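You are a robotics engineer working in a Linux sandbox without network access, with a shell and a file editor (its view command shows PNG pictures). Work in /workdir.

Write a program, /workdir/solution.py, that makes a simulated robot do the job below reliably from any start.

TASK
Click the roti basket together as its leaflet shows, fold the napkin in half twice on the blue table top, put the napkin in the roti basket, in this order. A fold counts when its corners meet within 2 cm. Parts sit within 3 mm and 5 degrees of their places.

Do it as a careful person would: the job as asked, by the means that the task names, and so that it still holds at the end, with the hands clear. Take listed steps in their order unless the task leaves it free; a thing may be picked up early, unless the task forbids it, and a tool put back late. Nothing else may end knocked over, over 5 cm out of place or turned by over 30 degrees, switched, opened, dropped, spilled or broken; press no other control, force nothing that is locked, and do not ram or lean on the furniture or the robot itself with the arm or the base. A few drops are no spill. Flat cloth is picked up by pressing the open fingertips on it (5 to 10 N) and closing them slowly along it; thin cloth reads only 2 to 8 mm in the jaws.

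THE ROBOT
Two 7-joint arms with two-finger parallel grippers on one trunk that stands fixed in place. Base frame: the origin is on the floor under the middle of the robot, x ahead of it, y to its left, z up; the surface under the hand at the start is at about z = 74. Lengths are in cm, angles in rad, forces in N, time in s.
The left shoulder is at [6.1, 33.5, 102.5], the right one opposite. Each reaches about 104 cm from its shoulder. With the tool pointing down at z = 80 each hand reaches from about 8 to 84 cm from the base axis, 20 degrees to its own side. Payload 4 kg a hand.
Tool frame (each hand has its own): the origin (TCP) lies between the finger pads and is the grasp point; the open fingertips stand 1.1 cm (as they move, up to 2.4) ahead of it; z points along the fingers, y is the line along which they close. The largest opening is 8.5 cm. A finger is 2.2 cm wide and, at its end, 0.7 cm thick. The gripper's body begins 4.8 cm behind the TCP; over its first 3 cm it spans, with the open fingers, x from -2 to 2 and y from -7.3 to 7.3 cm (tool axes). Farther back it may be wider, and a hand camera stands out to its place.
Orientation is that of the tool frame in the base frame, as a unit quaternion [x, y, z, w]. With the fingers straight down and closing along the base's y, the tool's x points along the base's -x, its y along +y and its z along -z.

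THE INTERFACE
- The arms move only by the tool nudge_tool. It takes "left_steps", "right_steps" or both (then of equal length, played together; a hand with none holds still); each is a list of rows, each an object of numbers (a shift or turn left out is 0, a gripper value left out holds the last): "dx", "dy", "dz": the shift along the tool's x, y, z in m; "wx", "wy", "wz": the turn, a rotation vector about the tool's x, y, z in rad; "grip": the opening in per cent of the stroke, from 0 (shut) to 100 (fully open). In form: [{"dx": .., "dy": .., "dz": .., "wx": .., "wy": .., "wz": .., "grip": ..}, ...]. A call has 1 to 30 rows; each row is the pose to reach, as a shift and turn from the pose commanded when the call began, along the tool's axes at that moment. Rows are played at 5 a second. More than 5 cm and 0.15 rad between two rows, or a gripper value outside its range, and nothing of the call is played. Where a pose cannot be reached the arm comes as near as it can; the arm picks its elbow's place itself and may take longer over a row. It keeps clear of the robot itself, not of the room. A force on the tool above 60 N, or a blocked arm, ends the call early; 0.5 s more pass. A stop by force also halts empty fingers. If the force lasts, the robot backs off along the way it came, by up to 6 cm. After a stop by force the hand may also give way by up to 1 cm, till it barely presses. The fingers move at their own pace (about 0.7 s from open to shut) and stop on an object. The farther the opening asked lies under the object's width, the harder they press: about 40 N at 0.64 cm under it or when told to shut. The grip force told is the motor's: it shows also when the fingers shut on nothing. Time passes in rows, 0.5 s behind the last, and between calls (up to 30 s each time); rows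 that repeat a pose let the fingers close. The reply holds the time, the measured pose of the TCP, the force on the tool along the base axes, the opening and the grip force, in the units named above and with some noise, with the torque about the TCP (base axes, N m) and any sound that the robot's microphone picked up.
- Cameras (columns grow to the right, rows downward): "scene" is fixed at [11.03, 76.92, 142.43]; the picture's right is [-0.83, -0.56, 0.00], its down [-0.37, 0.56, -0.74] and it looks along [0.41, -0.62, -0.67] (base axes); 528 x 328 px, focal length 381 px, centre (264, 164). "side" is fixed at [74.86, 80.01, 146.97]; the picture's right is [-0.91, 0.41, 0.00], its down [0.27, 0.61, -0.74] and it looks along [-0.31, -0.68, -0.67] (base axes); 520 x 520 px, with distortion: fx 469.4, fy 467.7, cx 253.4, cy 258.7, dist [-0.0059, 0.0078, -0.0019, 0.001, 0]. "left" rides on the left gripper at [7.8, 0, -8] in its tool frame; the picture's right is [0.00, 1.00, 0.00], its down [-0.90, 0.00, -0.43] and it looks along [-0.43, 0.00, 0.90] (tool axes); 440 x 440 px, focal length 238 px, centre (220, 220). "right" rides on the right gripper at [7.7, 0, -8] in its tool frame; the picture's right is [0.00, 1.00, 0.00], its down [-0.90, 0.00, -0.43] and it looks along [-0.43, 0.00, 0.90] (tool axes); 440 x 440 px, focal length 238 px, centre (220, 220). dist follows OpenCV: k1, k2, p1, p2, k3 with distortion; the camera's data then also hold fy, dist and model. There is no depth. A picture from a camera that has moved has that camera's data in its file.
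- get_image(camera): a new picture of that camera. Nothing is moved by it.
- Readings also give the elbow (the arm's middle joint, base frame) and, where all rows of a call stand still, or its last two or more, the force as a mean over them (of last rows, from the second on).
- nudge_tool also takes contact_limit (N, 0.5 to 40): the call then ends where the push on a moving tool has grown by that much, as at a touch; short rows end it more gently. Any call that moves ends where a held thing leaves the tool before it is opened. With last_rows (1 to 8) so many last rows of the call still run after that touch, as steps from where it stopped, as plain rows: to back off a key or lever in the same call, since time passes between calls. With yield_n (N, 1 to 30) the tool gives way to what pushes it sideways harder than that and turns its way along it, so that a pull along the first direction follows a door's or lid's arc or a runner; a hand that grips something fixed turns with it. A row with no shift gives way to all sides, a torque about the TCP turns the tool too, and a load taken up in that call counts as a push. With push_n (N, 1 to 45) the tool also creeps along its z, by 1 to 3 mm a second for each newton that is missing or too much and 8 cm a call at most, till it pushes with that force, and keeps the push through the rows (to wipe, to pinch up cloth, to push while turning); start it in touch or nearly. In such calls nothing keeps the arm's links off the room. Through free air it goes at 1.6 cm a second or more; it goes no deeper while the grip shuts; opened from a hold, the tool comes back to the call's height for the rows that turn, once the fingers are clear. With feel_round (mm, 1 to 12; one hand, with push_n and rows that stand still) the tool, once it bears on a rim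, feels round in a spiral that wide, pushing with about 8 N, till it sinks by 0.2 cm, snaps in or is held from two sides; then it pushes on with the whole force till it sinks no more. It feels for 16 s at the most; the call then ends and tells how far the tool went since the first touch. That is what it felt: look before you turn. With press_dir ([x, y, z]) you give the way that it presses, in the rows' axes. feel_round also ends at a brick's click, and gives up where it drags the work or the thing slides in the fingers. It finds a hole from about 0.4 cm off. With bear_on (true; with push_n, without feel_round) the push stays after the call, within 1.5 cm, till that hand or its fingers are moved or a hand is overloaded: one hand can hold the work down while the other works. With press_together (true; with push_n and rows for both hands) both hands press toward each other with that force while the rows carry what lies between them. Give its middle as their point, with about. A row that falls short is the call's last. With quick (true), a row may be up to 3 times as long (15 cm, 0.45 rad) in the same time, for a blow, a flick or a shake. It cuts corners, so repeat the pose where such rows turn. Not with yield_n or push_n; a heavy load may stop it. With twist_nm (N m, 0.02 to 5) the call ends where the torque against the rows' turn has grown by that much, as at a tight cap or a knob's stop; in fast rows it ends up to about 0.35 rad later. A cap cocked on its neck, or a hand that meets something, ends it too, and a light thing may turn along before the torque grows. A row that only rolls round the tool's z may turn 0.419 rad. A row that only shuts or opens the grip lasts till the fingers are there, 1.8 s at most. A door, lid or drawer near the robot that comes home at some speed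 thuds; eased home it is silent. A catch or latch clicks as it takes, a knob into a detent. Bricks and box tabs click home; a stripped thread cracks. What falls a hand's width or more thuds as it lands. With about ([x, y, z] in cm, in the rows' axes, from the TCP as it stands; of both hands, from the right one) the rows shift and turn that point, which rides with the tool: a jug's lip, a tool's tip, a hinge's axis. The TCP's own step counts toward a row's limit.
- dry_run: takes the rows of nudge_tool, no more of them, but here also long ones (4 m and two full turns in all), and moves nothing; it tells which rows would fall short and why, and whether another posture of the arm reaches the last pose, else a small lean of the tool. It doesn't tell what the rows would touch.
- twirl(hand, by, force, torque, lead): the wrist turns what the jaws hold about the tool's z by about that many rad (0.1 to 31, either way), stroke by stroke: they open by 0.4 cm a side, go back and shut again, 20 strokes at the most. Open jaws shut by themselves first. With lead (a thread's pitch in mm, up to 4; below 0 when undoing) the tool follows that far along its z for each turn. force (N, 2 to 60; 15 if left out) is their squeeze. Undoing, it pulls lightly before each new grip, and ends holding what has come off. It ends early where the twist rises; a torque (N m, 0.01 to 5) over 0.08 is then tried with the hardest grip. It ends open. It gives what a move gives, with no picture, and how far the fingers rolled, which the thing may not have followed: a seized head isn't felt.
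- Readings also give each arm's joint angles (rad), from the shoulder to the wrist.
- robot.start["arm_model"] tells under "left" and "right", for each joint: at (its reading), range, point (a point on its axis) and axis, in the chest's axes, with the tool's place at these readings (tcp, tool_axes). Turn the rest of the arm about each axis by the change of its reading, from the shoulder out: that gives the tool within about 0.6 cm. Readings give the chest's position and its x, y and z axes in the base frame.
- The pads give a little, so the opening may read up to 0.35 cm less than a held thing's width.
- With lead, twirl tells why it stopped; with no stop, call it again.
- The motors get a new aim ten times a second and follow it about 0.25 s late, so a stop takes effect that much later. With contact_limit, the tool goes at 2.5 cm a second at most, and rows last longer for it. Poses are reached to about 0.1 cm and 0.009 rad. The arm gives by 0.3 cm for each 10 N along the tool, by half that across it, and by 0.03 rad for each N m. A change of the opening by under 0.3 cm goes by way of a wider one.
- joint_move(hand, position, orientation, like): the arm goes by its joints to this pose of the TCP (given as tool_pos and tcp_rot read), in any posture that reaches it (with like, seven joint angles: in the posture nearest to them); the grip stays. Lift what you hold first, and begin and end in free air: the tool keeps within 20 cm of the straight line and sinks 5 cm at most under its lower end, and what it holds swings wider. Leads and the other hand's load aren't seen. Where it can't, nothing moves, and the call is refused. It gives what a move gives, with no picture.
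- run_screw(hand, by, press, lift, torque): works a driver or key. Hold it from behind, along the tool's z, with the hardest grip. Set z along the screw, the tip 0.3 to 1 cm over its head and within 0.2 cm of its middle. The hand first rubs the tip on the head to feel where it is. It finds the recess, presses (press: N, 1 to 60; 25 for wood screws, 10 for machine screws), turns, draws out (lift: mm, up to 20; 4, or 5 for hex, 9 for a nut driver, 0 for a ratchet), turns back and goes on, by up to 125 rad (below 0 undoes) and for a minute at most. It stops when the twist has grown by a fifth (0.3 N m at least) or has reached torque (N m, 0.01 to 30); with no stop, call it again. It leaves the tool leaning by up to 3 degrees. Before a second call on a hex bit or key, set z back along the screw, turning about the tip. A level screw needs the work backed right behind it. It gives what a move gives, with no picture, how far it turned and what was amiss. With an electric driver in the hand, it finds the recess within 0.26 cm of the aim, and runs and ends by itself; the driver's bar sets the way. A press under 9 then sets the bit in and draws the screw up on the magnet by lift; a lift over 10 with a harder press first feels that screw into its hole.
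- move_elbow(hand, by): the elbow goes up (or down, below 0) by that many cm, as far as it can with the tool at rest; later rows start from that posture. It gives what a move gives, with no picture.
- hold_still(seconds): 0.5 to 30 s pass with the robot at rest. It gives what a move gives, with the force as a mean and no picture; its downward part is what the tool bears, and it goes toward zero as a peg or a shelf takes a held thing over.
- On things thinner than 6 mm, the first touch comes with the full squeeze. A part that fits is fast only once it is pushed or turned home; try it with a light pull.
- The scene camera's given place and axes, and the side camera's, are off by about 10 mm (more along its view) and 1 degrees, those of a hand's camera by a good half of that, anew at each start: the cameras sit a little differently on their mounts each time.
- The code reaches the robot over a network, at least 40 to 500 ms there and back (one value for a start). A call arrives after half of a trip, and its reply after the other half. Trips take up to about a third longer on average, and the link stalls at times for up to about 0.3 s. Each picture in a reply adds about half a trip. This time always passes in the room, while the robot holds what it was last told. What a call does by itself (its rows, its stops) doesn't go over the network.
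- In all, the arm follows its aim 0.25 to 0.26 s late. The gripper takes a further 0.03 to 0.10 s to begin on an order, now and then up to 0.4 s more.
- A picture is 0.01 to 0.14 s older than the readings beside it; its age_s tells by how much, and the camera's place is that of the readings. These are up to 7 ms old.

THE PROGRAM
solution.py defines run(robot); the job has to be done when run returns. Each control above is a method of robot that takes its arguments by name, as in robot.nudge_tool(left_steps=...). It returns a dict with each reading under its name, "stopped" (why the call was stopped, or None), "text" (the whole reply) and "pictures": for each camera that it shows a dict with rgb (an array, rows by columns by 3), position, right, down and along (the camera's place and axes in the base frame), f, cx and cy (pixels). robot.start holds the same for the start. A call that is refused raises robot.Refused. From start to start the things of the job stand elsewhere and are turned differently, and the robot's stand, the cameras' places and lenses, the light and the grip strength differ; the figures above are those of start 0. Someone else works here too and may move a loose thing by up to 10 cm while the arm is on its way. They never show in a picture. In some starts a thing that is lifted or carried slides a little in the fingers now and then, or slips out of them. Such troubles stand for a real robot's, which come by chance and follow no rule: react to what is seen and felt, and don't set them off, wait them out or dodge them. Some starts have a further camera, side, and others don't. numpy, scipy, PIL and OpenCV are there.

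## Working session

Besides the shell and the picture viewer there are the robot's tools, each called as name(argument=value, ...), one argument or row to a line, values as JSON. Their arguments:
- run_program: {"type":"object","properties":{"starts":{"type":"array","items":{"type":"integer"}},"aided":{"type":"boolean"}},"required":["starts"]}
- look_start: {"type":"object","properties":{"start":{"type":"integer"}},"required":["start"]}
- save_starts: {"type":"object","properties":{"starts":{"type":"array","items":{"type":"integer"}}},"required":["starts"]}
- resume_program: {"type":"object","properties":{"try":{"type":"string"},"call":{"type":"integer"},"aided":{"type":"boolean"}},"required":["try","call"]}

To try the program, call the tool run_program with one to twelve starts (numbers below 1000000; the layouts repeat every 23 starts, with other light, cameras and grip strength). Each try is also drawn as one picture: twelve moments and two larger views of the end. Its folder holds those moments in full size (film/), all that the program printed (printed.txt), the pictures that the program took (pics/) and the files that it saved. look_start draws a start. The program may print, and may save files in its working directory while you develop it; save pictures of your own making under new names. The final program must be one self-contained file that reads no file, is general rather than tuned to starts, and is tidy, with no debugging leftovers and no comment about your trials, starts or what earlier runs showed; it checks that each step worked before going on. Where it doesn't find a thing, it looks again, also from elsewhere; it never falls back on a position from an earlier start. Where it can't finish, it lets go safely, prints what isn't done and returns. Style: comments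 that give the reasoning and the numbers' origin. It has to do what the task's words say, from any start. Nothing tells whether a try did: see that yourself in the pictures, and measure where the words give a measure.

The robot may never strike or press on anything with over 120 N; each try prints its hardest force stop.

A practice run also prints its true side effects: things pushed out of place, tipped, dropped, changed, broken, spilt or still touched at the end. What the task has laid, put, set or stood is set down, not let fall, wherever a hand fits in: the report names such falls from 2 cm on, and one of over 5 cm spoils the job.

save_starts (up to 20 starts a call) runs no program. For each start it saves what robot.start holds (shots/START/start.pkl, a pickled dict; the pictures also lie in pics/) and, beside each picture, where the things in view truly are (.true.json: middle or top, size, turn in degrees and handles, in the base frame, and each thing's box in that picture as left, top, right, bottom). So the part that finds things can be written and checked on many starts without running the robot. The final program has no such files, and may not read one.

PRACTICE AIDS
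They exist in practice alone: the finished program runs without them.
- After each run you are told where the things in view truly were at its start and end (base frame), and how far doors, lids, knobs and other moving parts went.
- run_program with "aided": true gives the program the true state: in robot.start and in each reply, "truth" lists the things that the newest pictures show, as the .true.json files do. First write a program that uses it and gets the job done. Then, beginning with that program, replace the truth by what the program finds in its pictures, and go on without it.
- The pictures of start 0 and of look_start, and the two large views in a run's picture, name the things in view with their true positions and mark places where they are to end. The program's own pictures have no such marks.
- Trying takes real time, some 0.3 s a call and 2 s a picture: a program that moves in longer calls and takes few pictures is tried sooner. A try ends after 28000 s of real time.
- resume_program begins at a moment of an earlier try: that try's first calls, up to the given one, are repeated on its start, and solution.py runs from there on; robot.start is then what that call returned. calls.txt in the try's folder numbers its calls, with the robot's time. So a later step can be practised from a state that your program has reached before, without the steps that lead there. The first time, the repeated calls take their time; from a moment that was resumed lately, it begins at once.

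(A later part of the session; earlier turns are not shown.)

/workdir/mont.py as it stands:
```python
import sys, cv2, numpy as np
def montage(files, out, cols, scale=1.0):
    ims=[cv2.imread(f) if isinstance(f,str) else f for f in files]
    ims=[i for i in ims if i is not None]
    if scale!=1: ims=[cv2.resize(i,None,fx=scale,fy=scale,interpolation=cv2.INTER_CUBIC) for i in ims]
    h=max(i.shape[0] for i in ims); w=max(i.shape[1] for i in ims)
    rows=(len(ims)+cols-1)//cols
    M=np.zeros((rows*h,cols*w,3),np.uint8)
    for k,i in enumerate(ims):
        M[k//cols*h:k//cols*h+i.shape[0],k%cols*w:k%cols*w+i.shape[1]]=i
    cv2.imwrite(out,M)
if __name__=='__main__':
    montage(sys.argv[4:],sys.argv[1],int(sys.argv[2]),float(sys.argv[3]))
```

run_program(
  starts=[14,8,11,12,16,15,6,22,7,20,3,9],
  aided=true,
)

```text
start 14: the program ran to its end; ended at 486 s after 261 calls; force stops 0; side effects: none; picture: runs/048_start14/film.png
truly, at the start (base frame, cm): roti basket middle [54.9, -37.8, 76.2], turned -91.0 degrees; steam grid middle [49.6, 18.0, 74.8], turned -91.0 degrees; steam grid middle [44.6, 41.9, 74.8], turned 164.0 degrees; basket handle middle [68.0, 33.8, 77.2], turned -90.0 degrees; rim trim middle [40.0, -38.3, 74.6], turned 99.0 degrees; basket handle middle [68.0, 26.8, 77.2], turned -90.0 degrees; rim trim middle [76.6, -38.0, 74.6], turned 167.0 degrees; napkin middle [57.6, -2.8, 74.0], its own corners [[41.2, 12.2, 74.1], [42.6, -18.0, 74.1], [73.0, -17.3, 74.2], [71.6, 13.0, 74.1]], 100% lying open; blue table top top [70.0, -6.7, 74.0], turned -90.0 degrees; roti basket top [54.9, -37.8, 75.2], turned -91.0 degrees
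truly, at the end (base frame, cm): roti basket middle [54.7, -31.5, 76.2], turned -7.0 degrees; steam grid middle [59.7, -32.2, 75.2], turned -7.0 degrees; steam grid middle [49.6, -30.7, 75.2], turned 173.0 degrees; basket handle middle [43.9, -30.1, 80.0], turned 173.0 degrees; rim trim middle [55.9, -21.4, 78.3], turned 173.0 degrees; basket handle middle [65.5, -32.9, 80.0], turned 173.0 degrees; rim trim middle [53.4, -41.6, 78.3], turned 173.0 degrees; napkin middle [56.3, -32.1, 76.1], its own corners [[54.1, -21.7, 75.3], [50.4, -24.5, 75.5], [49.6, -24.6, 75.3], [53.9, -22.0, 75.4]], 29% lying open; blue table top top [70.0, -6.7, 74.0], turned -90.0 degrees

start 8: the program ran to its end; ended at 546 s after 290 calls; force stops 0; side effects: none; picture: runs/048_start8/film.png
truly, at the start (base frame, cm): roti basket middle [55.3, -37.9, 76.2], turned -90.0 degrees; steam grid middle [51.8, 19.1, 74.8], turned -90.0 degrees; steam grid middle [46.5, 36.4, 74.8], turned -9.0 degrees; basket handle middle [68.0, 33.7, 77.2], turned -90.0 degrees; rim trim middle [39.8, -34.9, 74.6], turned 95.0 degrees; basket handle middle [68.0, 26.8, 77.2], turned -90.0 degrees; rim trim middle [81.1, -35.7, 74.6], turned 75.0 degrees; napkin middle [56.2, -6.4, 74.0], its own corners [[39.5, 8.2, 74.1], [41.7, -22.0, 74.1], [72.0, -20.4, 74.2], [69.8, 9.8, 74.1]], 100% lying open; blue table top top [70.0, -6.7, 74.0], turned -90.0 degrees; roti basket top [55.3, -37.9, 75.2], turned -90.0 degrees; roti basket leaflet middle [87.4, -4.2, 87.3], turned -87.0 degrees
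truly, at the end (base frame, cm): roti basket middle [55.6, -35.5, 76.2], turned -7.0 degrees; steam grid middle [60.7, -36.1, 75.2], turned -7.0 degrees; steam grid middle [50.7, -34.8, 75.2], turned -7.0 degrees; basket handle middle [44.8, -34.2, 80.0], turned 173.0 degrees; rim trim middle [56.8, -25.5, 78.3], turned 173.0 degrees; basket handle middle [66.5, -36.8, 80.0], turned 173.0 degrees; rim trim middle [54.4, -45.6, 78.3], turned 173.0 degrees; napkin middle [56.8, -37.6, 75.9], its own corners [[51.7, -28.6, 75.3], [51.1, -29.4, 76.0], [50.5, -29.6, 75.9], [51.4, -29.4, 75.6]], 26% lying open; blue table top top [70.0, -6.7, 74.0], turned -90.0 degrees; roti basket top [55.6, -35.5, 75.2], turned -7.0 degrees

start 11: the program ran to its end; ended at 567 s after 258 calls; force stops 0; side effects: none; picture: runs/048_start11/film.png
truly, at the start (base frame, cm): roti basket middle [56.5, -42.2, 76.2], turned -90.0 degrees; steam grid middle [50.4, 16.7, 74.8], turned -67.0 degrees; steam grid middle [47.5, 33.9, 74.8], turned 103.0 degrees; basket handle middle [68.0, 23.8, 77.2], turned -90.0 degrees; rim trim middle [40.4, -42.8, 74.6], turned 113.0 degrees; basket handle middle [68.0, 16.8, 77.2], turned -90.0 degrees; rim trim middle [77.5, -39.5, 74.6], turned -149.0 degrees; napkin middle [57.1, -10.3, 74.0], its own corners [[40.1, 3.9, 74.1], [42.9, -26.2, 74.1], [73.1, -24.0, 74.2], [70.4, 6.2, 74.1]], 100% lying open; blue table top top [70.0, -16.7, 74.0], turned -90.0 degrees; roti basket top [56.5, -42.2, 75.2], turned -90.0 degrees; roti basket leaflet middle [89.7, -9.7, 87.3], turned -95.0 degrees
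truly, at the end (base frame, cm): roti basket middle [55.6, -40.4, 76.2], turned -7.0 degrees; steam grid middle [60.6, -41.0, 75.2], turned -7.0 degrees; steam grid middle [50.5, -39.7, 75.2], turned 173.0 degrees; basket handle middle [44.8, -39.1, 80.0], turned -7.0 degrees; rim trim middle [54.4, -50.5, 78.3], turned 173.0 degrees; basket handle middle [66.4, -41.7, 80.0], turned 173.0 degrees; rim trim middle [56.8, -30.3, 78.3], turned -7.0 degrees; napkin middle [57.3, -41.4, 75.9], its own corners [[54.7, -30.7, 75.3], [54.0, -32.6, 75.6], [54.6, -31.7, 75.4], [54.4, -31.8, 75.4]], 26% lying open; blue table top top [70.0, -16.7, 74.0], turned -90.0 degrees; roti basket top [55.6, -40.4, 75.2], turned -7.0 degrees

start 12: the program ran to its end; ended at 465 s after 261 calls; force stops 0; side effects: none; picture: runs/048_start12/film.png
truly, at the start (base frame, cm): roti basket middle [46.4, -38.0, 76.2], turned -88.0 degrees; steam grid middle [44.6, 21.8, 74.8], turned -89.0 degrees; steam grid middle [47.0, 40.4, 74.8], turned 30.0 degrees; basket handle middle [63.0, 28.8, 77.2], turned -90.0 degrees; rim trim middle [32.2, -18.4, 74.6], turned -92.0 degrees; basket handle middle [63.0, 21.8, 77.2], turned -90.0 degrees; rim trim middle [73.0, -46.6, 74.6], turned 46.0 degrees; napkin middle [52.6, -7.8, 74.0], its own corners [[36.3, 7.2, 74.1], [37.6, -23.0, 74.1], [68.0, -22.3, 74.2], [66.6, 8.0, 74.1]], 100% lying open; blue table top top [65.0, -11.7, 74.0], turned -90.0 degrees; roti basket top [46.4, -38.0, 75.2], turned -88.0 degrees; roti basket leaflet middle [83.7, -14.1, 87.3], turned -101.0 degrees
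truly, at the end (base frame, cm): roti basket middle [53.5, -37.2, 76.2], turned -7.0 degrees; steam grid middle [58.6, -37.8, 75.2], turned -6.0 degrees; steam grid middle [48.4, -36.6, 75.2], turned 173.0 degrees; basket handle middle [42.6, -35.9, 80.0], turned 173.0 degrees; rim trim middle [54.7, -27.2, 78.3], turned -7.0 degrees; basket handle middle [64.3, -38.5, 80.0], turned 173.0 degrees; rim trim middle [52.3, -47.3, 78.3], turned 173.0 degrees; napkin middle [54.5, -38.4, 76.1], its own corners [[52.8, -27.8, 75.3], [49.2, -30.7, 75.7], [49.7, -29.2, 75.3], [51.7, -29.1, 75.4]], 26% lying open; blue table top top [65.0, -11.7, 74.0], turned -90.0 degrees; roti basket top [53.5, -37.2, 75.2], turned -7.0 degrees

start 16: the program ran to its end; ended at 521 s after 278 calls; force stops 0; side effects: none; picture: runs/048_start16/film.png
truly, at the start (base frame, cm): roti basket middle [56.0, -35.2, 76.2], turned -90.0 degrees; steam grid middle [49.5, 22.1, 74.8], turned -84.0 degrees; steam grid middle [51.3, 41.0, 74.8], turned -135.0 degrees; basket handle middle [68.0, 33.8, 77.2], turned -90.0 degrees; rim trim middle [42.8, -43.3, 74.6], turned 87.0 degrees; basket handle middle [68.0, 26.8, 77.2], turned -90.0 degrees; rim trim middle [85.1, -36.2, 74.6], turned -23.0 degrees; napkin middle [54.3, -2.8, 74.0], its own corners [[40.0, 14.2, 74.1], [37.5, -15.9, 74.1], [67.6, -19.1, 74.2], [70.2, 11.0, 74.1]], 100% lying open; blue table top top [70.0, -6.7, 74.0], turned -90.0 degrees; roti basket top [56.0, -35.2, 75.2], turned -90.0 degrees
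truly, at the end (base frame, cm): roti basket middle [55.0, -34.6, 76.2], turned -7.0 degrees; steam grid middle [50.0, -33.8, 75.2], turned -7.0 degrees; steam grid middle [60.1, -35.2, 75.2], turned -7.0 degrees; basket handle middle [44.1, -33.3, 80.0], turned 173.0 degrees; rim trim middle [53.8, -44.7, 78.3], turned 173.0 degrees; basket handle middle [65.8, -35.9, 80.0], turned 173.0 degrees; rim trim middle [56.1, -24.5, 78.3], turned -7.0 degrees; napkin middle [54.7, -37.8, 76.3], its own corners [[50.3, -29.0, 76.3], [50.3, -30.2, 76.8], [46.8, -31.6, 76.4], [48.3, -30.7, 76.8]], 24% lying open; blue table top top [70.0, -6.7, 74.0], turned -90.0 degrees; roti basket top [55.0, -34.6, 75.2], turned -7.0 degrees

start 15: the program ran to its end; ended at 517 s after 260 calls; force stops 0; side effects: none; picture: runs/048_start15/film.png
truly, at the start (base frame, cm): roti basket middle [49.7, -37.9, 76.2], turned 80.0 degrees; steam grid middle [42.2, 23.5, 74.8], turned -92.0 degrees; steam grid middle [53.6, 42.8, 74.8], turned 76.0 degrees; basket handle middle [63.0, 33.8, 77.2], turned -90.0 degrees; rim trim middle [34.3, -39.1, 74.6], turned -83.0 degrees; basket handle middle [63.0, 26.8, 77.2], turned -90.0 degrees; rim trim middle [68.8, -33.6, 74.6], turned 103.0 degrees; napkin middle [52.8, -1.0, 74.0], its own corners [[36.4, 14.0, 74.1], [37.8, -16.2, 74.1], [68.2, -15.4, 74.2], [66.8, 14.8, 74.1]], 100% lying open; blue table top top [65.0, -6.7, 74.0], turned -90.0 degrees; roti basket top [49.7, -37.9, 75.2], turned 80.0 degrees
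truly, at the end (base frame, cm): roti basket middle [52.2, -30.4, 76.2], turned -6.0 degrees; steam grid middle [47.2, -30.0, 75.2], turned 174.0 degrees; steam grid middle [57.2, -31.0, 75.2], turned -6.0 degrees; basket handle middle [41.3, -29.1, 80.0], turned 174.0 degrees; rim trim middle [51.0, -40.5, 78.3], turned 174.0 degrees; basket handle middle [63.0, -31.6, 80.0], turned 173.0 degrees; rim trim middle [53.3, -20.3, 78.3], turned -7.0 degrees; napkin middle [53.7, -31.7, 75.8], its own corners [[50.2, -21.1, 75.3], [47.9, -24.1, 75.8], [48.2, -23.6, 75.5], [50.0, -22.1, 75.5]], 28% lying open; blue table top top [65.0, -6.7, 74.0], turned -90.0 degrees; roti basket top [52.2, -30.4, 75.2], turned -6.0 degrees

start 6: the program ran to its end; ended at 715 s after 316 calls; force stops 0; side effects: none; picture: runs/048_start6/film.png
truly, at the start (base frame, cm): roti basket middle [63.1, -21.2, 76.2], turned -89.0 degrees; steam grid middle [52.8, 29.9, 74.8], turned -79.0 degrees; steam grid middle [57.0, 48.5, 74.8], turned -105.0 degrees; basket handle middle [73.0, 43.7, 77.2], turned -90.0 degrees; rim trim middle [47.2, -29.8, 74.6], turned -109.0 degrees; basket handle middle [73.0, 36.8, 77.2], turned -90.0 degrees; rim trim middle [78.6, -22.8, 74.6], turned 103.0 degrees; napkin middle [66.8, 5.3, 74.0], its own corners [[50.6, 20.5, 74.1], [51.7, -9.7, 74.1], [82.0, -9.3, 74.2], [81.0, 20.9, 74.1]], 100% lying open; blue table top top [75.0, 3.3, 74.0], turned -90.0 degrees; roti basket top [63.1, -21.2, 75.2], turned -89.0 degrees
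truly, at the end (base frame, cm): roti basket middle [58.4, -32.7, 76.2], turned -6.0 degrees; steam grid middle [63.5, -33.3, 75.2], turned -6.0 degrees; steam grid middle [53.3, -32.0, 75.2], turned 173.0 degrees; basket handle middle [47.6, -31.5, 80.0], turned 174.0 degrees; rim trim middle [57.3, -42.8, 78.3], turned -6.0 degrees; basket handle middle [69.3, -33.9, 80.0], turned 174.0 degrees; rim trim middle [80.6, -24.0, 74.6], turned 104.0 degrees; napkin middle [60.2, -34.4, 76.0], its own corners [[57.8, -24.5, 75.3], [57.5, -25.2, 75.6], [57.9, -24.6, 75.4], [57.5, -25.0, 75.4]], 25% lying open; blue table top top [75.0, 3.3, 74.0], turned -90.0 degrees; roti basket top [58.4, -32.7, 75.2], turned -6.0 degrees

start 22: the program ran to its end; ended at 504 s after 274 calls; force stops 0; side effects: none; picture: runs/048_start22/film.png
truly, at the start (base frame, cm): roti basket middle [57.1, -36.4, 76.2], turned -94.0 degrees; steam grid middle [51.9, 24.3, 74.8], turned 79.0 degrees; steam grid middle [48.4, 40.1, 74.8], turned 75.0 degrees; basket handle middle [68.0, 33.7, 77.2], turned -90.0 degrees; rim trim middle [40.9, -34.6, 74.6], turned -104.0 degrees; basket handle middle [68.0, 26.8, 77.2], turned -90.0 degrees; rim trim middle [83.6, -35.8, 74.6], turned 53.0 degrees; napkin middle [57.6, -2.8, 74.0], its own corners [[41.3, 12.2, 74.1], [42.6, -18.1, 74.1], [73.0, -17.3, 74.2], [71.6, 12.9, 74.1]], 100% lying open; blue table top top [70.0, -6.7, 74.0], turned -90.0 degrees; roti basket top [57.1, -36.4, 75.2], turned -94.0 degrees; roti basket leaflet middle [91.2, -1.8, 87.3], turned -87.0 degrees
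truly, at the end (base frame, cm): roti basket middle [54.5, -32.3, 76.2], turned -6.0 degrees; steam grid middle [59.5, -32.8, 75.2], turned 173.0 degrees; steam grid middle [49.4, -31.7, 75.2], turned 174.0 degrees; basket handle middle [43.7, -31.1, 80.0], turned 174.0 degrees; rim trim middle [53.4, -42.4, 78.3], turned -6.0 degrees; basket handle middle [65.3, -33.5, 80.0], turned 173.0 degrees; rim trim middle [55.6, -22.2, 78.3], turned 174.0 degrees; napkin middle [55.6, -34.0, 76.1], its own corners [[54.8, -22.8, 75.3], [49.7, -26.4, 75.5], [49.7, -26.1, 75.3], [53.4, -24.1, 75.5]], 29% lying open; blue table top top [70.0, -6.7, 74.0], turned -90.0 degrees; roti basket top [54.5, -32.3, 75.2], turned -6.0 degrees

start 7: the program ran to its end; ended at 602 s after 315 calls; force stops 0; side effects: none; picture: runs/048_start7/film.png
truly, at the start (base frame, cm): roti basket middle [56.0, -37.8, 76.2], turned -85.0 degrees; steam grid middle [48.1, 22.2, 74.8], turned -60.0 degrees; steam grid middle [48.1, 43.8, 74.8], turned 41.0 degrees; basket handle middle [68.0, 33.8, 77.2], turned -90.0 degrees; rim trim middle [39.8, -30.0, 74.6], turned -91.0 degrees; basket handle middle [68.0, 26.8, 77.2], turned -90.0 degrees; rim trim middle [87.3, -27.1, 74.6], turned -20.0 degrees; napkin middle [54.3, -5.6, 74.0], its own corners [[39.2, 10.7, 74.1], [38.1, -19.5, 74.1], [68.4, -21.2, 74.2], [69.5, 9.0, 74.1]], 100% lying open; blue table top top [70.0, -6.7, 74.0], turned -90.0 degrees; roti basket top [56.0, -37.8, 75.2], turned -85.0 degrees
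truly, at the end (base frame, cm): roti basket middle [54.9, -34.9, 76.2], turned -7.0 degrees; steam grid middle [60.0, -35.5, 75.2], turned -7.0 degrees; steam grid middle [49.9, -34.3, 75.2], turned 173.0 degrees; basket handle middle [44.1, -33.7, 80.0], turned 173.0 degrees; rim trim middle [53.8, -45.0, 78.3], turned -7.0 degrees; basket handle middle [65.8, -36.2, 80.0], turned 173.0 degrees; rim trim middle [56.1, -24.8, 78.3], turned 173.0 degrees; napkin middle [56.5, -35.8, 75.8], its own corners [[53.8, -25.2, 75.3], [50.9, -27.8, 75.7], [51.3, -27.2, 75.3], [53.1, -26.4, 75.4]], 28% lying open; blue table top top [70.0, -6.7, 74.0], turned -90.0 degrees; roti basket top [54.9, -34.9, 75.2], turned -7.0 degrees

start 20: the program ran to its end; ended at 530 s after 272 calls; force stops 0; side effects: none; picture: runs/048_start20/film.png
truly, at the start (base frame, cm): roti basket middle [46.3, -36.4, 76.2], turned -83.0 degrees; steam grid middle [38.9, 26.3, 74.8], turned -77.0 degrees; steam grid middle [37.8, 41.6, 74.8], turned -80.0 degrees; basket handle middle [58.0, 38.8, 77.2], turned -90.0 degrees; rim trim middle [34.5, -16.3, 74.6], turned 13.0 degrees; basket handle middle [58.0, 31.8, 77.2], turned -90.0 degrees; rim trim middle [71.0, -29.8, 74.6], turned 99.0 degrees; napkin middle [47.6, 2.2, 74.0], its own corners [[31.2, 17.2, 74.1], [32.6, -13.0, 74.1], [63.0, -12.3, 74.2], [61.6, 18.0, 74.1]], 100% lying open; blue table top top [60.0, -1.7, 74.0], turned -90.0 degrees; roti basket top [46.3, -36.4, 75.2], turned -83.0 degrees; roti basket leaflet middle [81.3, 2.7, 87.3], turned -86.0 degrees
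truly, at the end (base frame, cm): roti basket middle [50.9, -27.3, 76.2], turned -7.0 degrees; steam grid middle [52.2, -27.4, 75.5], turned -7.0 degrees; steam grid middle [37.8, 41.6, 74.8], turned -80.0 degrees; basket handle middle [52.3, 22.7, 74.6], turned 66.0 degrees; rim trim middle [52.1, -17.3, 78.3], turned 173.0 degrees; basket handle middle [61.7, -28.7, 80.0], turned 173.0 degrees; rim trim middle [49.7, -37.4, 78.3], turned 173.0 degrees; napkin middle [51.4, -28.9, 76.0], its own corners [[46.8, -19.5, 75.1], [46.3, -20.7, 75.6], [45.4, -21.1, 74.6], [46.5, -20.3, 75.4]], 26% lying open; blue table top top [60.0, -1.7, 74.0], turned -90.0 degrees; roti basket top [50.9, -27.3, 75.2], turned -7.0 degrees

start 3: the program ran to its end; ended at 673 s after 312 calls; force stops 0; side effects: none; picture: runs/048_start3/film.png
truly, at the start (base frame, cm): roti basket middle [63.3, -31.2, 76.2], turned -106.0 degrees; steam grid middle [55.1, 31.2, 74.8], turned 95.0 degrees; steam grid middle [50.6, 54.0, 74.8], turned 153.0 degrees; basket handle middle [73.0, 43.8, 77.2], turned -90.0 degrees; rim trim middle [45.1, -14.4, 74.6], turned -97.0 degrees; basket handle middle [73.0, 36.8, 77.2], turned -90.0 degrees; rim trim middle [82.1, -18.1, 74.6], turned -76.0 degrees; napkin middle [62.6, 7.2, 74.0], its own corners [[46.2, 22.2, 74.1], [47.6, -8.0, 74.1], [78.0, -7.3, 74.2], [76.6, 23.0, 74.1]], 100% lying open; blue table top top [75.0, 3.3, 74.0], turned -90.0 degrees; roti basket top [63.3, -31.2, 75.2], turned -106.0 degrees
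truly, at the end (base frame, cm): roti basket middle [57.7, -31.5, 76.2], turned 173.0 degrees; steam grid middle [52.8, -30.9, 75.2], turned -7.0 degrees; steam grid middle [62.7, -31.9, 75.2], turned -6.0 degrees; basket handle middle [46.9, -30.2, 80.0], turned 173.0 degrees; rim trim middle [56.5, -41.6, 78.3], turned 173.0 degrees; basket handle middle [68.5, -32.8, 80.0], turned 173.0 degrees; rim trim middle [58.9, -21.4, 78.3], turned 173.0 degrees; napkin middle [59.3, -33.1, 75.9], its own corners [[55.7, -23.3, 75.3], [56.5, -23.7, 75.6], [55.7, -23.9, 75.5], [55.6, -24.0, 75.4]], 25% lying open; blue table top top [75.0, 3.3, 74.0], turned -90.0 degrees; roti basket top [57.7, -31.5, 75.2], turned 173.0 degrees

start 9: the program ran to its end; ended at 598 s after 316 calls; force stops 0; side effects: rb handle0 on the floor; picture: runs/048_start9/film.png
truly, at the start (base frame, cm): roti basket middle [65.6, -40.2, 76.2], turned -69.0 degrees; steam grid middle [55.5, 14.2, 74.8], turned -90.0 degrees; steam grid middle [56.9, 32.6, 74.8], turned -33.0 degrees; basket handle middle [73.0, 28.8, 77.2], turned -90.0 degrees; rim trim middle [45.9, -37.3, 74.6], turned -79.0 degrees; basket handle middle [73.0, 21.8, 77.2], turned -90.0 degrees; rim trim middle [81.3, -12.4, 74.6], turned 81.0 degrees; napkin middle [62.6, -7.8, 74.0], its own corners [[46.3, 7.2, 74.1], [47.6, -23.0, 74.1], [78.0, -22.3, 74.2], [76.6, 8.0, 74.1]], 100% lying open; blue table top top [75.0, -11.7, 74.0], turned -90.0 degrees; roti basket top [65.6, -40.2, 75.2], turned -69.0 degrees
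truly, at the end (base frame, cm): roti basket middle [59.6, -36.1, 76.2], turned -6.0 degrees; steam grid middle [64.7, -36.8, 75.2], turned -7.0 degrees; steam grid middle [54.4, -35.6, 75.2], turned -6.0 degrees; basket handle middle [-21.8, 53.3, 0.6], turned -138.0 degrees; rim trim middle [58.5, -46.2, 78.3], turned -6.0 degrees; basket handle middle [70.4, -37.2, 80.0], turned 174.0 degrees; rim trim middle [60.7, -26.0, 78.3], turned 174.0 degrees; napkin middle [57.3, -26.1, 77.7], its own corners [[52.9, -21.0, 74.1], [52.8, -20.6, 74.3], [53.3, -19.9, 74.1], [52.6, -20.6, 74.1]], 15% lying open; blue table top top [75.0, -11.7, 74.0], turned -90.0 degrees; roti basket top [59.6, -36.1, 75.2], turned -6.0 degrees
```

```bash
cd /workdir; ./S 048 | grep -v 'TR -4\|TR -8' | sed 's/ top 75.*op.*//'
```

```text
# 3 VAR H: 16, roll: 0, skew: 20
a grid is not where it was; looking again
ST flat max 1.0 t [-0.4 0.2 0.5] r [-0.4 -0.2 -0.7] top 76.3
TR up max 0.9 t [-0.3 0.2 0.5] r [-0.6 -0.3 -0.7] az 63 L 14.8
TR 18 max 0.7 t [0.2 0.5 0.7] r [-0.5 -0.1 -0.2] az 148 L 16.1
TR 12 max 0.7 t [0. 0.5 0.6] r [-0.5 -0.3 -0.4] az 115 L 16.1
TR 6 max 1.6 t [-0.9 0. 0.2] r [0.1 0.2 0.1] az 105 L 17.2
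TR 0 max 0.9 t [-0.5 0.2 0.4] r [-0.7 -0.4 -0.6] az 116 L 13.6
ST end max 1.0 t [-0.6 0.2 0.3] r [-0.6 -0.6 -0.6] top 78.7
# 6 VAR H: 16, roll: 0, skew: 20
FAIL the right hand did not get there: the pose is out of reach
ST flat max 1.2 t [-0.8 0. 0.3] r [-0.5 -0.1 -0.7] top 76.5
TR up max 1.2 t [-0.8 -0.1 0.3] r [-0.5 -0.2 -0.8] az 57 L 14.7
TR 18 max 1.4 t [0.8 0.4 0.3] r [-1.1 -0.2 -0.5] az 87 L 16.2
TR 12 max 1.4 t [1. 0.4 0.3] r [-1. -0.2 -0.5] az 88 L 16.2
TR 6 max 1.4 t [0.6 0.1 0.4] r [-0.7 -0.3 -0.4] az 89 L 17.6
TR 0 max 0.7 t [ 0.3 -0.1 0.4] r [-0.6 -0. -0.3] az 99 L 13.6
ST end max 0.8 t [ 0.5 -0.1 0.4] r [-0.6 -0.1 -0.4] top 79.0
# 7 VAR H: 16, roll: 20, skew: 25
it slipped out of the fingers; looking again
a grid is not where it was; looking again
it slipped out of the fingers; looking again
ST flat max 0.9 t [-0.3 0.4 0.5] r [-0.4 -0.1 -0.7] top 76.3
TR up max 1.0 t [-0.3 0.3 0.5] r [-0.5 -0.2 -0.9] az 54 L 14.8
TR 18 max 3.6 t [2.9 2.2 0.9] r [2. 1.1 0. ] az 163 L 16.1
TR 12 max 4.4 t [4.2 2.6 0.9] r [ 1. 0.9 -0.2] az 142 L 16.3
TR 6 max 4.7 t [4. 2.8 1.1] r [ 0.5 -0.1 -0.5] az 116 L 18.0
TR 0 max 3.6 t [ 2.6 1. -0.2] r [0. 0.7 0.3] az 123 L 13.2
ST end max 3.9 t [3.7 3.1 1.2] r [-1.1 -0.7 -0.8] top 77.6
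# 8 VAR H: 14, roll: 20, skew: 25
a grid is not where it was; looking again
ST flat max 1.3 t [0.1 1.2 0.5] r [-0.5 -0.3 -0.7] top 76.3
TR up max 1.2 t [0.1 1.2 0.6] r [-0.5 -0. -0.6] az 65 L 14.5
TR 18 max 1.2 t [0.1 0.9 0.6] r [ 0.1 0.7 -0.1] az 170 L 15.2
TR 12 max 1.2 t [0.4 1. 0.6] r [0.2 0.7 0. ] az 150 L 15.4
TR 6 max 1.8 t [0.1 0.6 0. ] r [0.8 0.9 0.4] az 135 L 16.9
TR 0 max 1.6 t [1.2 1.6 0.8] r [-0.4 0. -0.4] az 133 L 14.9
ST end max 1.7 t [1. 1.6 0.7] r [-0.3 -0.1 -0.5] top 79.0
# 9 VAR H: 15, roll: 30, skew: 15
it slipped out of the fingers; looking again
it slipped out of the fingers; looking again
FAIL not found: handle
the fingers have no hold of the napkin; looking again
ST flat max 1.2 t [0.5 0.6 1. ] r [-0.4 -0.2 -0.7] top 76.2
TR up max 1.1 t [0.3 0.5 0.8] r [-0.5 -0.2 -0.7] az 50 L 14.4
TR 18 max 1.6 t [0.2 0.8 0.6] r [1.3 1.4 0.7] az 166 L 15.8
TR 12 max 1.7 t [0.4 1.1 0.7] r [1.2 1.3 0.6] az 157 L 16.0
FAIL the right hand did not get there: the pose is out of reach
# 11 VAR H: 16, roll: 0, skew: 20
ST flat max 1.8 t [-1.5 -0.6 0.2] r [-0.4 -0.1 -0.8] top 76.3
TR up max 1.6 t [-1.4 -0.6 0.2] r [-0.8 -0.2 -0.8] az 58 L 15.0
TR 18 max 1.5 t [ 0.7 -0.2 0.1] r [-1.3 -0.4 -0.8] az 98 L 16.0
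TR 12 max 1.9 t [ 1. -0.2 0.1] r [-1.6 -0.4 -0.7] az 89 L 16.2
TR 6 max 2.1 t [1.1 0.2 0.5] r [-1. -0.8 -0.8] az 91 L 18.0
TR 0 max 1.6 t [0.9 0. 0.3] r [-0.4 -0.2 -0.2] az 104 L 12.3
ST end max 2.0 t [1.2 0.4 0.6] r [-1.7 -0.9 -1. ] top 78.5
# 12 VAR H: 15, roll: 30, skew: 15
ST flat max 1.0 t [-0.3 0.6 0.5] r [-0.2 0.2 -0.8] top 76.2
TR up max 0.9 t [-0.1 0.5 0.5] r [-0.2 0.2 -0.7] az 57 L 14.5
TR 18 max 2.8 t [1.4 2.3 1.1] r [2.2 1.7 0.2] az 169 L 15.9
TR 12 max 3.4 t [2.8 2.3 1.1] r [1.7 1.7 0.1] az 149 L 15.8
TR 6 max 4.7 t [3.4 3.2 1.5] r [ 1. 0.4 -0.3] az 124 L 17.7
TR 0 max 4.3 t [4. 2.7 0.8] r [-0. 0.9 0.2] az 121 L 13.3
ST end max 4.6 t [4.5 3.4 1.5] r [-1.1 0. -0.7] top 79.8
# 14 VAR H: 16, roll: 20, skew: 25
ST flat max 1.2 t [-0.3 0.9 0.3] r [-0.5 -0.2 -0.8] top 76.3
TR up max 0.9 t [-0. 0.8 0.2] r [-0.7 -0.4 -0.8] az 54 L 14.7
TR 18 max 5.7 t [4.9 5.5 0.4] r [0.8 1.4 0. ] az 154 L 16.3
TR 12 max 5.7 t [4.9 5.7 0.3] r [ 0.1 0.2 -0. ] az 127 L 16.6
TR 6 max 5.7 t [4.5 5.3 0.3] r [ 0.3 0.5 -0.2] az 113 L 18.1
TR 0 max 5.9 t [4.6 5.3 0.1] r [-1.1 -0.8 0.2] az 114 L 17.1
ST end max 5.4 t [4.6 5.3 0.3] r [-0.8 -0.5 -0.2] top 77.7
# 15 VAR H: 14, roll: 20, skew: 25
ST flat max 1.5 t [-1. -0.2 0.4] r [-0.4 -0.1 -0.8] top 76.3
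TR up max 1.0 t [-0.8 -0.3 0.2] r [-0.6 -0.2 -0.8] az 54 L 14.7
TR 18 max 3.3 t [3.3 2.4 0.6] r [-0.3 -0.1 -0.4] az 137 L 15.2
TR 12 max 4.0 t [3.9 2.5 0.5] r [-0.6 -0.2 -0.5] az 128 L 15.5
TR 6 max 4.2 t [3.8 2.9 0.5] r [-0.1 -0.5 -0.4] az 118 L 17.5
TR 0 max 3.3 t [ 2.2 0.5 -0.2] r [-0.2 0.2 -0.2] az 128 L 13.7
ST end max 3.8 t [3.5 3. 0.7] r [-1.5 -1.2 -0.8] top 78.0
# 16 VAR H: 16, roll: 20, skew: 25
ST flat max 3.0 t [-0.5 1.8 0.7] r [-1.9 -0. -0.5] top 76.7
TR up max 2.6 t [-0. 2.1 0.8] r [-1.1 0.4 -0.3] az 63 L 14.5
TR 18 max 2.7 t [ 0.3 -1. 0.6] r [0.1 2.5 2. ] az -173 L 16.4
TR 12 max 4.1 t [0.6 3.1 2.1] r [-0.3 2.4 1.4] az 158 L 17.0
TR 6 max 4.1 t [1.1 0.9 0.8] r [0.5 4. 2.4] az 169 L 14.9
TR 0 max 4.2 t [1.5 3.8 2.4] r [0. 1.7 0.9] az 138 L 12.7
ST end max 4.4 t [0.7 4.4 2.6] r [-1. -0.1 -0.2] top 80.3
# 20 VAR H: 14, roll: 20, skew: 25
it slipped out of the fingers; looking again
a basket is not where it was; looking again
FAIL not found: grid
it slipped out of the fingers; looking again
FAIL not found: handle
ST flat max 1.5 t [-0.3 1.1 0.6] r [-0.7 -0.2 -0.8] top 76.5
TR up max 1.2 t [-0.3 0.8 0.6] r [-0.5 -0.2 -0.8] az 58 L 14.6
TR 18 max 1.2 t [0.1 0.8 0.9] r [-0.5 0.5 -0.2] az 152 L 15.0
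TR 12 max 1.3 t [0.5 1.2 0.9] r [-0.6 0.4 -0.3] az 145 L 15.4
TR 6 max 2.1 t [0.3 1.5 0.7] r [-0.1 0.4 -0.1] az 128 L 17.3
TR 0 max 2.2 t [1.2 2.1 0.6] r [-0.9 -0.7 -0.6] az 135 L 15.6
ST end max 2.2 t [1.1 2.1 0.7] r [-0.7 -0.5 -0.5] top 78.9
# 22 VAR H: 15, roll: 30, skew: 15
ST flat max 0.9 t [-0.3 0.4 0.5] r [-0.5 -0.2 -0.7] top 76.4
TR up max 1.0 t [-0.6 0.2 0.2] r [-0.8 -0.4 -0.8] az 49 L 14.8
TR 18 max 5.6 t [5.5 4.8 0.9] r [ 0.8 1.5 -0.2] az 162 L 15.9
TR 12 max 5.6 t [5.5 5. 1. ] r [ 0.3 0.9 -0.2] az 127 L 16.4
TR 6 max 6.0 t [5.2 5.5 1.6] r [ 0.4 0.2 -0.5] az 118 L 18.0
TR 0 max 5.8 t [4. 3.5 0.5] r [2.6 3. 1. ] az 117 L 10.9
ST end max 6.2 t [6.1 6. 1.8] r [-1.1 -0.9 -0.6] top 79.0
```

```bash
cd /workdir && python - <<'E'
import cv2,glob
from mont import montage
ims=[]
for s in (14,22,3,6):
    for f in sorted(glob.glob(f'runs/048_start{s}/*_tr.png'))[:5]: ims.append(cv2.imread(f)[0:330,40:400])
montage(ims,'v.png',5)
E
```

```text
(no output)
```

View /workdir/v.png

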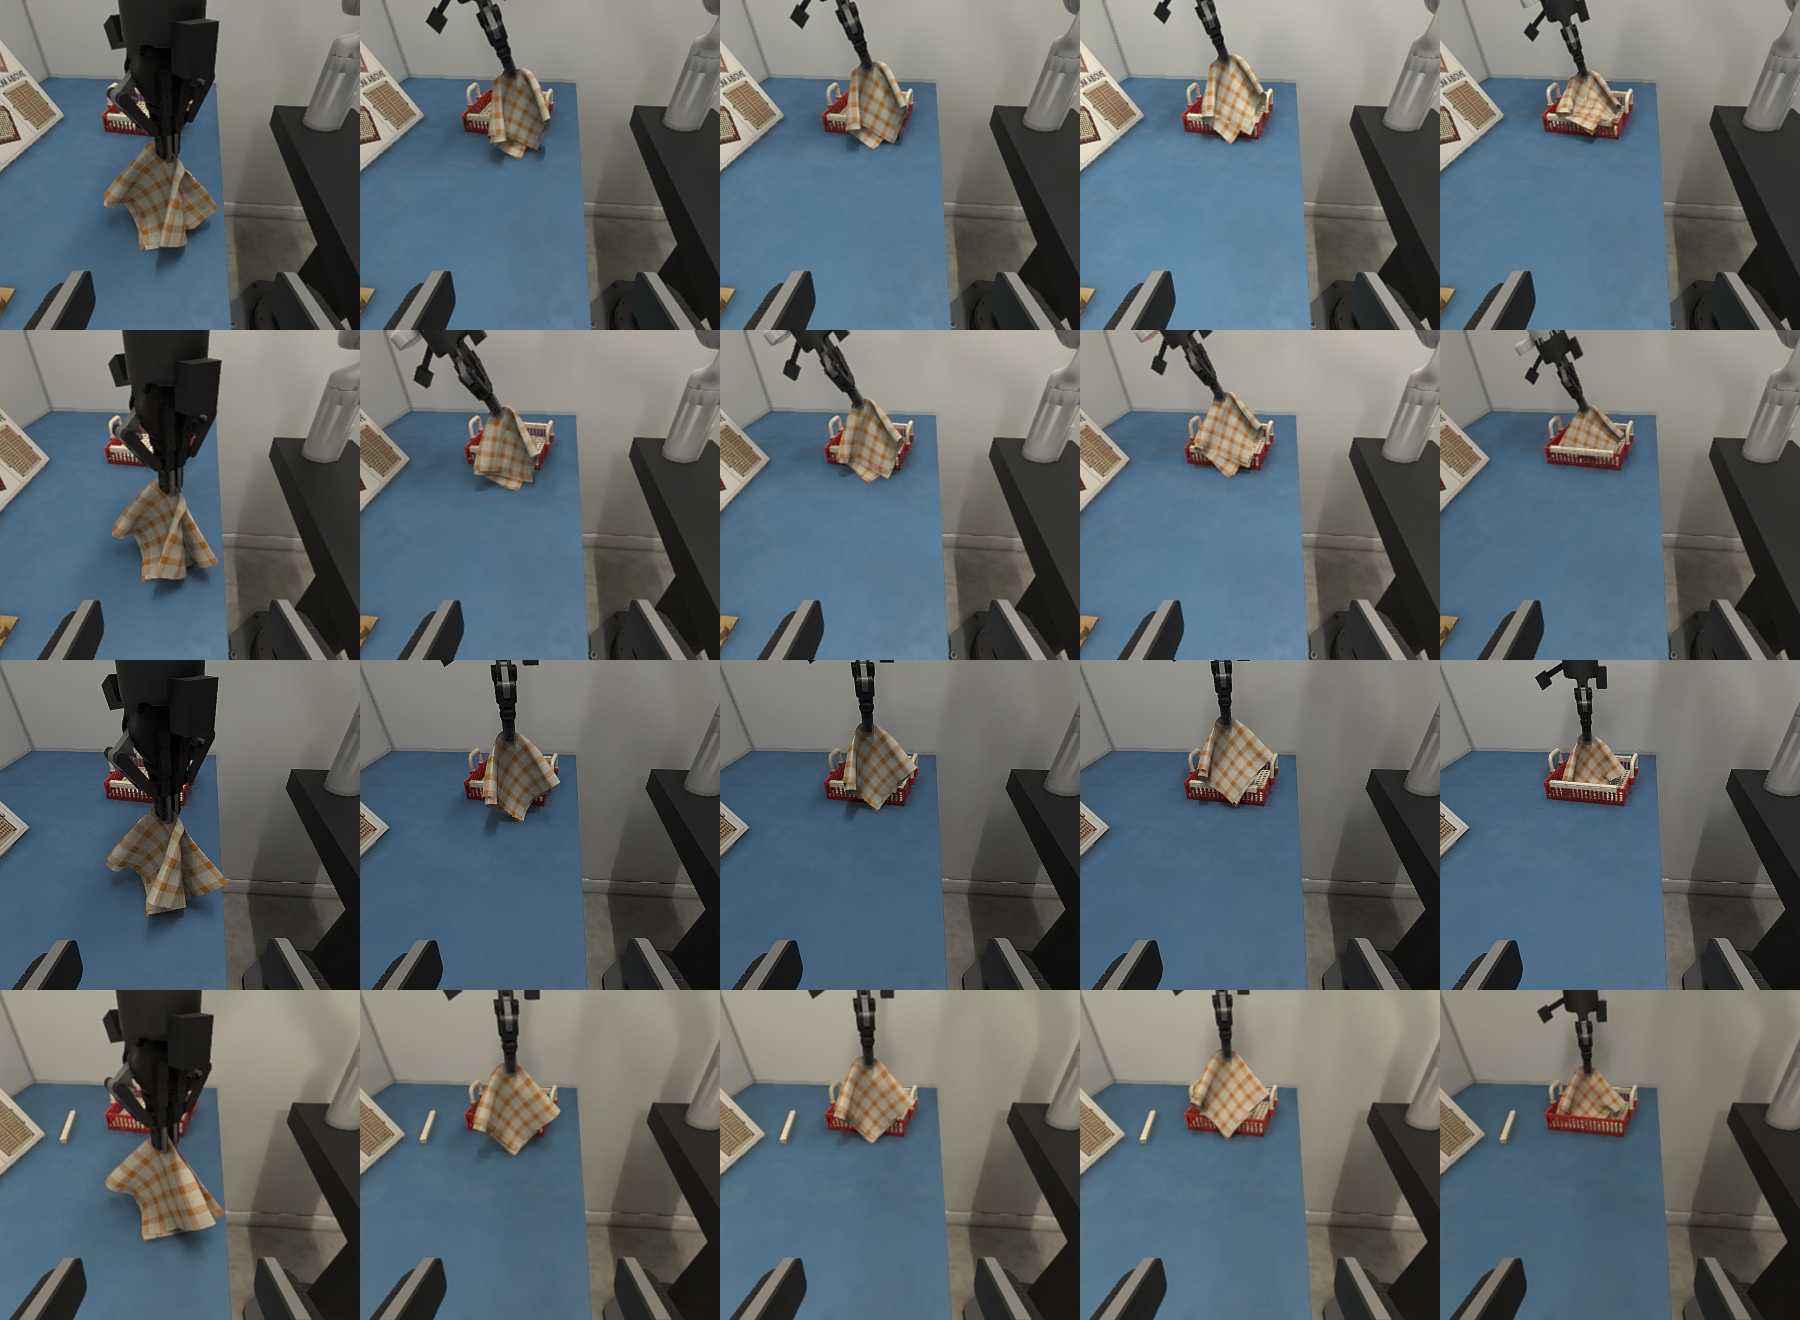

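```bash
cd /workdir; W=150 ./L 048 9 | sed -n '/== handle/,/FAIL/p' | head -40; W=150 ./L 048 20 | grep -v 'sight\|refine\|pick\|confirm\|held \[' | head -40; W=150 ./L 048 6 | sed -n '/== trim/,/FAIL/p' | tail -22; grep -A16 -m1 '^Traceback' runs/048_start6/log.txt | grep 'line'; grep -A16 '^Traceback' runs/048_start9/log.txt | grep 'line' | tail -3
```

```text
== handle right t 330 cost  2.27 at [72.6 21.7]    0 lean x 25 y 23 cam  169->  72 to [ 70.5 -38.9  82.1]  -97 
   055 refine handle sup 0.78/0.67 moved 0.39 err [ 0.01 -0.1   0.07] 0.2 tilt 0.1/0
   056 refine handle sup 0.74/0.71 moved 0.27 err [ 0.27 -0.06  0.02] 0.1 tilt 0.1/0
   057 pick handle sup 0.75 moved 0.20 err [ 0.21 -0.14 -0.05] -0.3 tilt 2.5/3
   grip 0.99 31.5
   058 held [0.95, 0.96, 0.58, 0.65, 0.93, 0.95] change [-0.04  0.    0.02  0.87 -0.43  0.08] err [ 0.16 -0.03  0.03] 0.0 tilt 3.3/3
   058 refine basket sup 0.65/0.63 moved 0.08 err [ 0.04 -0.02  0.12] 0.1 tilt 0.1/0
   059 confirm basket sup 0.65 moved 0.02 err [ 0.05 -0.03  0.12] 0.2 tilt 0.1/0
    ! r 359.9 [ 70.02 -38.37  83.22] F [-2.1, 1.8, 9.2]  ['heard: snap']
RES handle #0 OK short -0.03 F [-2.1, 1.8, 9.2] true [0.03 0.02 0.  ] 0 tilt 0
== handle left  t 363 cost  1.69 at [72.6 28.7]    0 lean x 25 y 14 cam   -7->-104 to [ 48.8 -36.2  82.2]  -97 
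   061 refine handle sup 0.76/0.72 moved 0.28 err [-0.13 -0.01  0.07] -0.0 tilt 0.1/0
   062 refine handle sup 0.75/0.74 moved 0.05 err [-0.14  0.03  0.11] -0.0 tilt 0.0/0
   063 pick handle sup 0.66 moved 0.12 err [-0.12  0.13  0.06] -0.2 tilt 1.8/2
   grip 1.01 32.0
    ! l 382.3 [61.15  5.47 89.62] F [-1.9, -3.8, -0.8] S 13 (left hand): the held thing left the tool; the commanded pose is now the
it slipped out of the fingers; looking again
   064 sight basket
   064 sight handle
   065 sight basket
   065 sight handle
   066 sight basket [(1.1, [80.0, -40.4], 173)]
   066 sight handle
   067 sight basket
   067 sight handle
   068 sight basket [(1.34, [59.7, -37.5], 173)]
   068 sight handle
   069 sight basket
   069 sight handle
   070 sight basket
   070 sight handle
   071 sight basket
   071 sight handle
<run_path>.Mishap: it slipped out of the fingers

During handling of the above exception, another exception occurred:

         ~~^^
                                                                                                                              ~~~~~~~~~^^^^^^^^^
<run_path>.Trouble: not found: handle
#### 20
mount left [ 0.14  0.53 -0.02 -0.2   0.11 -0.26] 38.6
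mount right [ 0.12  0.38  1.03  0.13  0.08 -0.21] 59.4
== grid   right t 78 cost  0.53 at [39.  26.3]   13 lean x -0 y -0 cam   13->   7 to [ 47.  -41.5  75.2]    7 
   grip 0.4 18.7
    ! r 108.2 [ 44.43 -20.14  84.48] F [-0.6, -0.7, 0.2] S 19 (right hand): the held thing left the tool; the commanded pose is now th
it slipped out of the fingers; looking again
== grid   right t 121 cost  0.00 at [ 44.  -19.6]   12 lean x  0 y  0 cam   12->   7 to [ 46.9 -41.3  75.2]    7 
   grip 0.41 18.3
a basket is not where it was; looking again
    ! r 149.2 [ 46.8  -40.95 100.56] F [-0.3, -0.3, 0.3]  ['heard: thud']
                   ~~~~^^^^^^^^^^^^^^^^^^^^^^^^^^^^
                                                            ~^^^^^^^^^^^^^^
                ~~~^^^^^^^^^^^^^^^^^^^^^^^^^^^^^
<run_path>.Mishap: a basket is not where it was

During handling of the above exception, another exception occurred:

                   ~~~~^^^^^^^^^^^^^^^^^^^^^^^^^^^^
           ~~~~~~~~~~~^^^^^^^^^^^^^^^^^^^^^^^^^^^^^^^^^^^^^^^^^^^^^^^^
                                                            ~^^^^^^^^^^^^^^
                ~~~^^^^^^^^^^^^^^^^^^^^^^^^^^^^^
<run_path>.Mishap: a basket is not where it was

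During handling of the above exception, another exception occurred:

         ~~^^
                                       ~~~~~~~~~^^^^^^^
<run_path>.Trouble: not found: grid
FAIL not found: grid
== trim   right t 202 cost  0.01 at [ 70.9 -29.6]   99 lean x  0 y -0 cam  -81-> -79 to [ 37.  -41.9  79. ]  101 
   grip 1.19 22.0
    ! r 225.8 [ 37.07 -41.89  80.59] F [-0.1, 0.2, -0.1] S 10 (right hand):  by as much as was asked; the commanded pose now lies on t ['heard: snap']
RES trim #0 OK short 0.19 F [-0.1, 0.2, -0.1] true [-0.04 -0.05  0.  ] 0 tilt 1
== trim   right t 228 cost  0.23 at [ 34.7 -16.5]   13 lean x  0 y -0 cam   13-> 101 to [ 56.9 -38.1  79. ]  101 
   grip 1.21 22.1
    ! r 253.7 [ 57.04 -38.29  80.31] F [-3.0, 0.4, 12.4]  ['heard: snap']
RES trim #0 OK short -0.15 F [-3.0, 0.4, 12.4] true [-0.07 -0.03  0.  ] 0 tilt 0
    ! r 278.9 [ 61.02 -28.47  78.63] F [1.0, 0.1, 0.5] S 5 (right hand):  by as much as was asked; the commanded pose now lies on th
== handle left  t 283 cost  1.59 at [57.9 32. ]    0 lean x 15 y 34 cam   -9->-105 to [ 61.6 -28.5  82.1]  -97 
    ! r 361.2 [ 73.17 -23.47  81.35] F [-0.4, -1.0, -0.8] S 6 (right hand):  by as much as was asked; the commanded pose now lies on th
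RES trim #1 NO short 0.06 F [-2.2, -1.3, 15.5] true [ 1.18  0.05 -0.1 ] 0 tilt 0
   052 held [0.51, 0.65, 0.67, 0.49, 0.66, 0.64, 0.72] change [ 0.02  0.    0.01 -0.04  0.22  0.4 ] err [ 1.16 -0.05  0.18] -0.2 tilt 2.5/2
   052 refine basket sup 0.59/0.21 moved 1.03 err [-0.02 -0.29  0.05] -1.0 tilt 0.0/0
   053 confirm basket sup 0.90 moved 0.18 err [ 0.01 -0.11  0.04] -0.7 tilt 0.0/0
    ! r 392.8 [ 74.22 -23.25  81.3 ] F [-0.4, -0.4, 0.4] S 7 (right hand):  by as much as was asked; the commanded pose now lies on th
    ! r 404.9 [ 74.51 -23.74  80.38] F [-0.2, -0.4, 1.2] S 4 (right hand): it sank and bears again, or is held from two sides; the com
RES trim #2 NO short 0.13 F [-2.0, 0.2, 7.8] true [ 1.1  -1.53  0.  ] -1 tilt 1
   055 held [0.53, 0.46, 0.49, 0.49, 0.46, 0.48, 0.49] change [-1.15 -0.   -0.26  0.55 -1.87 -0.37] err [-0.07 -0.14 -0.01] -0.3 tilt 0.9/2
   055 refine basket sup 0.15/0.11 moved 0.82 err [ 0.   -1.69  0.03] -0.9 tilt 0.0/0
    ! r 415.5 [ 76.8  -24.71  95.11] F [-0.3, 0.7, 0.1]  ['right hand out of reach, approached as far as the arm can: row 5 (row 5: joint 4 at its end
                   ~~~~^^^^^^^^^^^^^^^^^^^^^^^^^^^^
                                                            ~^^^^^^^^^^^^^^
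                ~~~^^^^^^^^^^^^^^^^^^^^^^^^^^^^^
<run_path>.Mishap: a basket is not where it was

During handling of the above exception, another exception occurred:

         ~~^^
                                                               ~~~~~~~~~^^^^^^^
<run_path>.Trouble: the right hand did not get there: the pose is out of reach
FAIL the right hand did not get there: the pose is out of reach
  File "solution.py", line 1247, in insert
  File "solution.py", line 1232, in aim
  File "solution.py", line 1691, in <lambda>
  File "solution.py", line 1720, in _
  File "solution.py", line 930, in refine
  File "solution.py", line 1822, in transfer
  File "solution.py", line 270, in go
  File "solution.py", line 276, in fail
```

```bash
cd /workdir && grep -h 'left the tool' runs/0*/log.txt -H | sed 's/runs.//; s/.log.txt: *!//; s/ F \[.*row/ row/; s/ (.*//' | head -40; grep -c '^==' runs/036_start*/log.txt | head -3; cat runs/048_start9/calls.txt | sed -n '185,200p' | cut -c1-220
```

```text
017_start115/log.txt:up False r 72.9 [44.57, -0.67, 78.65] row 4
017_start115/log.txt:up False l 72.9 [54.21, -0.46, 78.6] row 4
020_start258/log.txt:pinched r 77.9 [40.67, 3.85, 76.65] row 13
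020_start258/log.txt:pinched l 77.9 [51.35, 4.48, 76.71] row 13
036_start13 l 163.7 [53.53 12.01 84.18] row 2
036_start9 r 105.2 [55.25 14.16 79.45] row 1
036_start9 l 183.0 [53.66 13.98 81.63] row 3
037_start4 r 164.0 [47.58 -8.18 84.34] row 12
037_start4 r 197.9 [47.18 -1.84 79.73] row 12
038_start12 r 158.8 [47.22 -1.4  84.39] row 9
038_start12 l 368.8 [60.61 23.75 89.85] row 7
038_start7 r 166.1 [50.83  3.23 84.44] row 9
041_start2 l 195.2 [53.26 14.05 77.42] row 3
047_start7 r 102.9 [49.3  11.38 84.65] row 8
047_start7 l 184.2 [48.44 20.87 84.6 ] row 11
048_start20 r 108.2 [ 44.43 -20.14  84.48] row 19
048_start20 l 337.4 [48.45 13.23 89.64] row 14
048_start7 l 146.7 [47.97 43.72 79.49] row 5
048_start7 l 210.1 [48.5  17.97 84.24] row 1
048_start9 r 110.0 [55.26 14.07 79.6 ] row 5
048_start9 l 382.3 [61.15  5.47 89.62] row 13
runs/036_start0/log.txt:5
runs/036_start10/log.txt:0
runs/036_start13/log.txt:3
185 339.6 s get_image
186 340.8 s nudge_tool
187 342.8 s nudge_tool
188 344.0 s nudge_tool
189 344.1 s get_image
190 345.9 s nudge_tool
191 350.8 s nudge_tool
192 351.8 s nudge_tool
193 353.1 s nudge_tool
194 353.2 s get_image
195 354.8 s nudge_tool
196 354.9 s get_image
197 358.4 s nudge_tool
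198 359.9 s nudge_tool
199 359.9 s get_image
200 361.5 s nudge_tool
```

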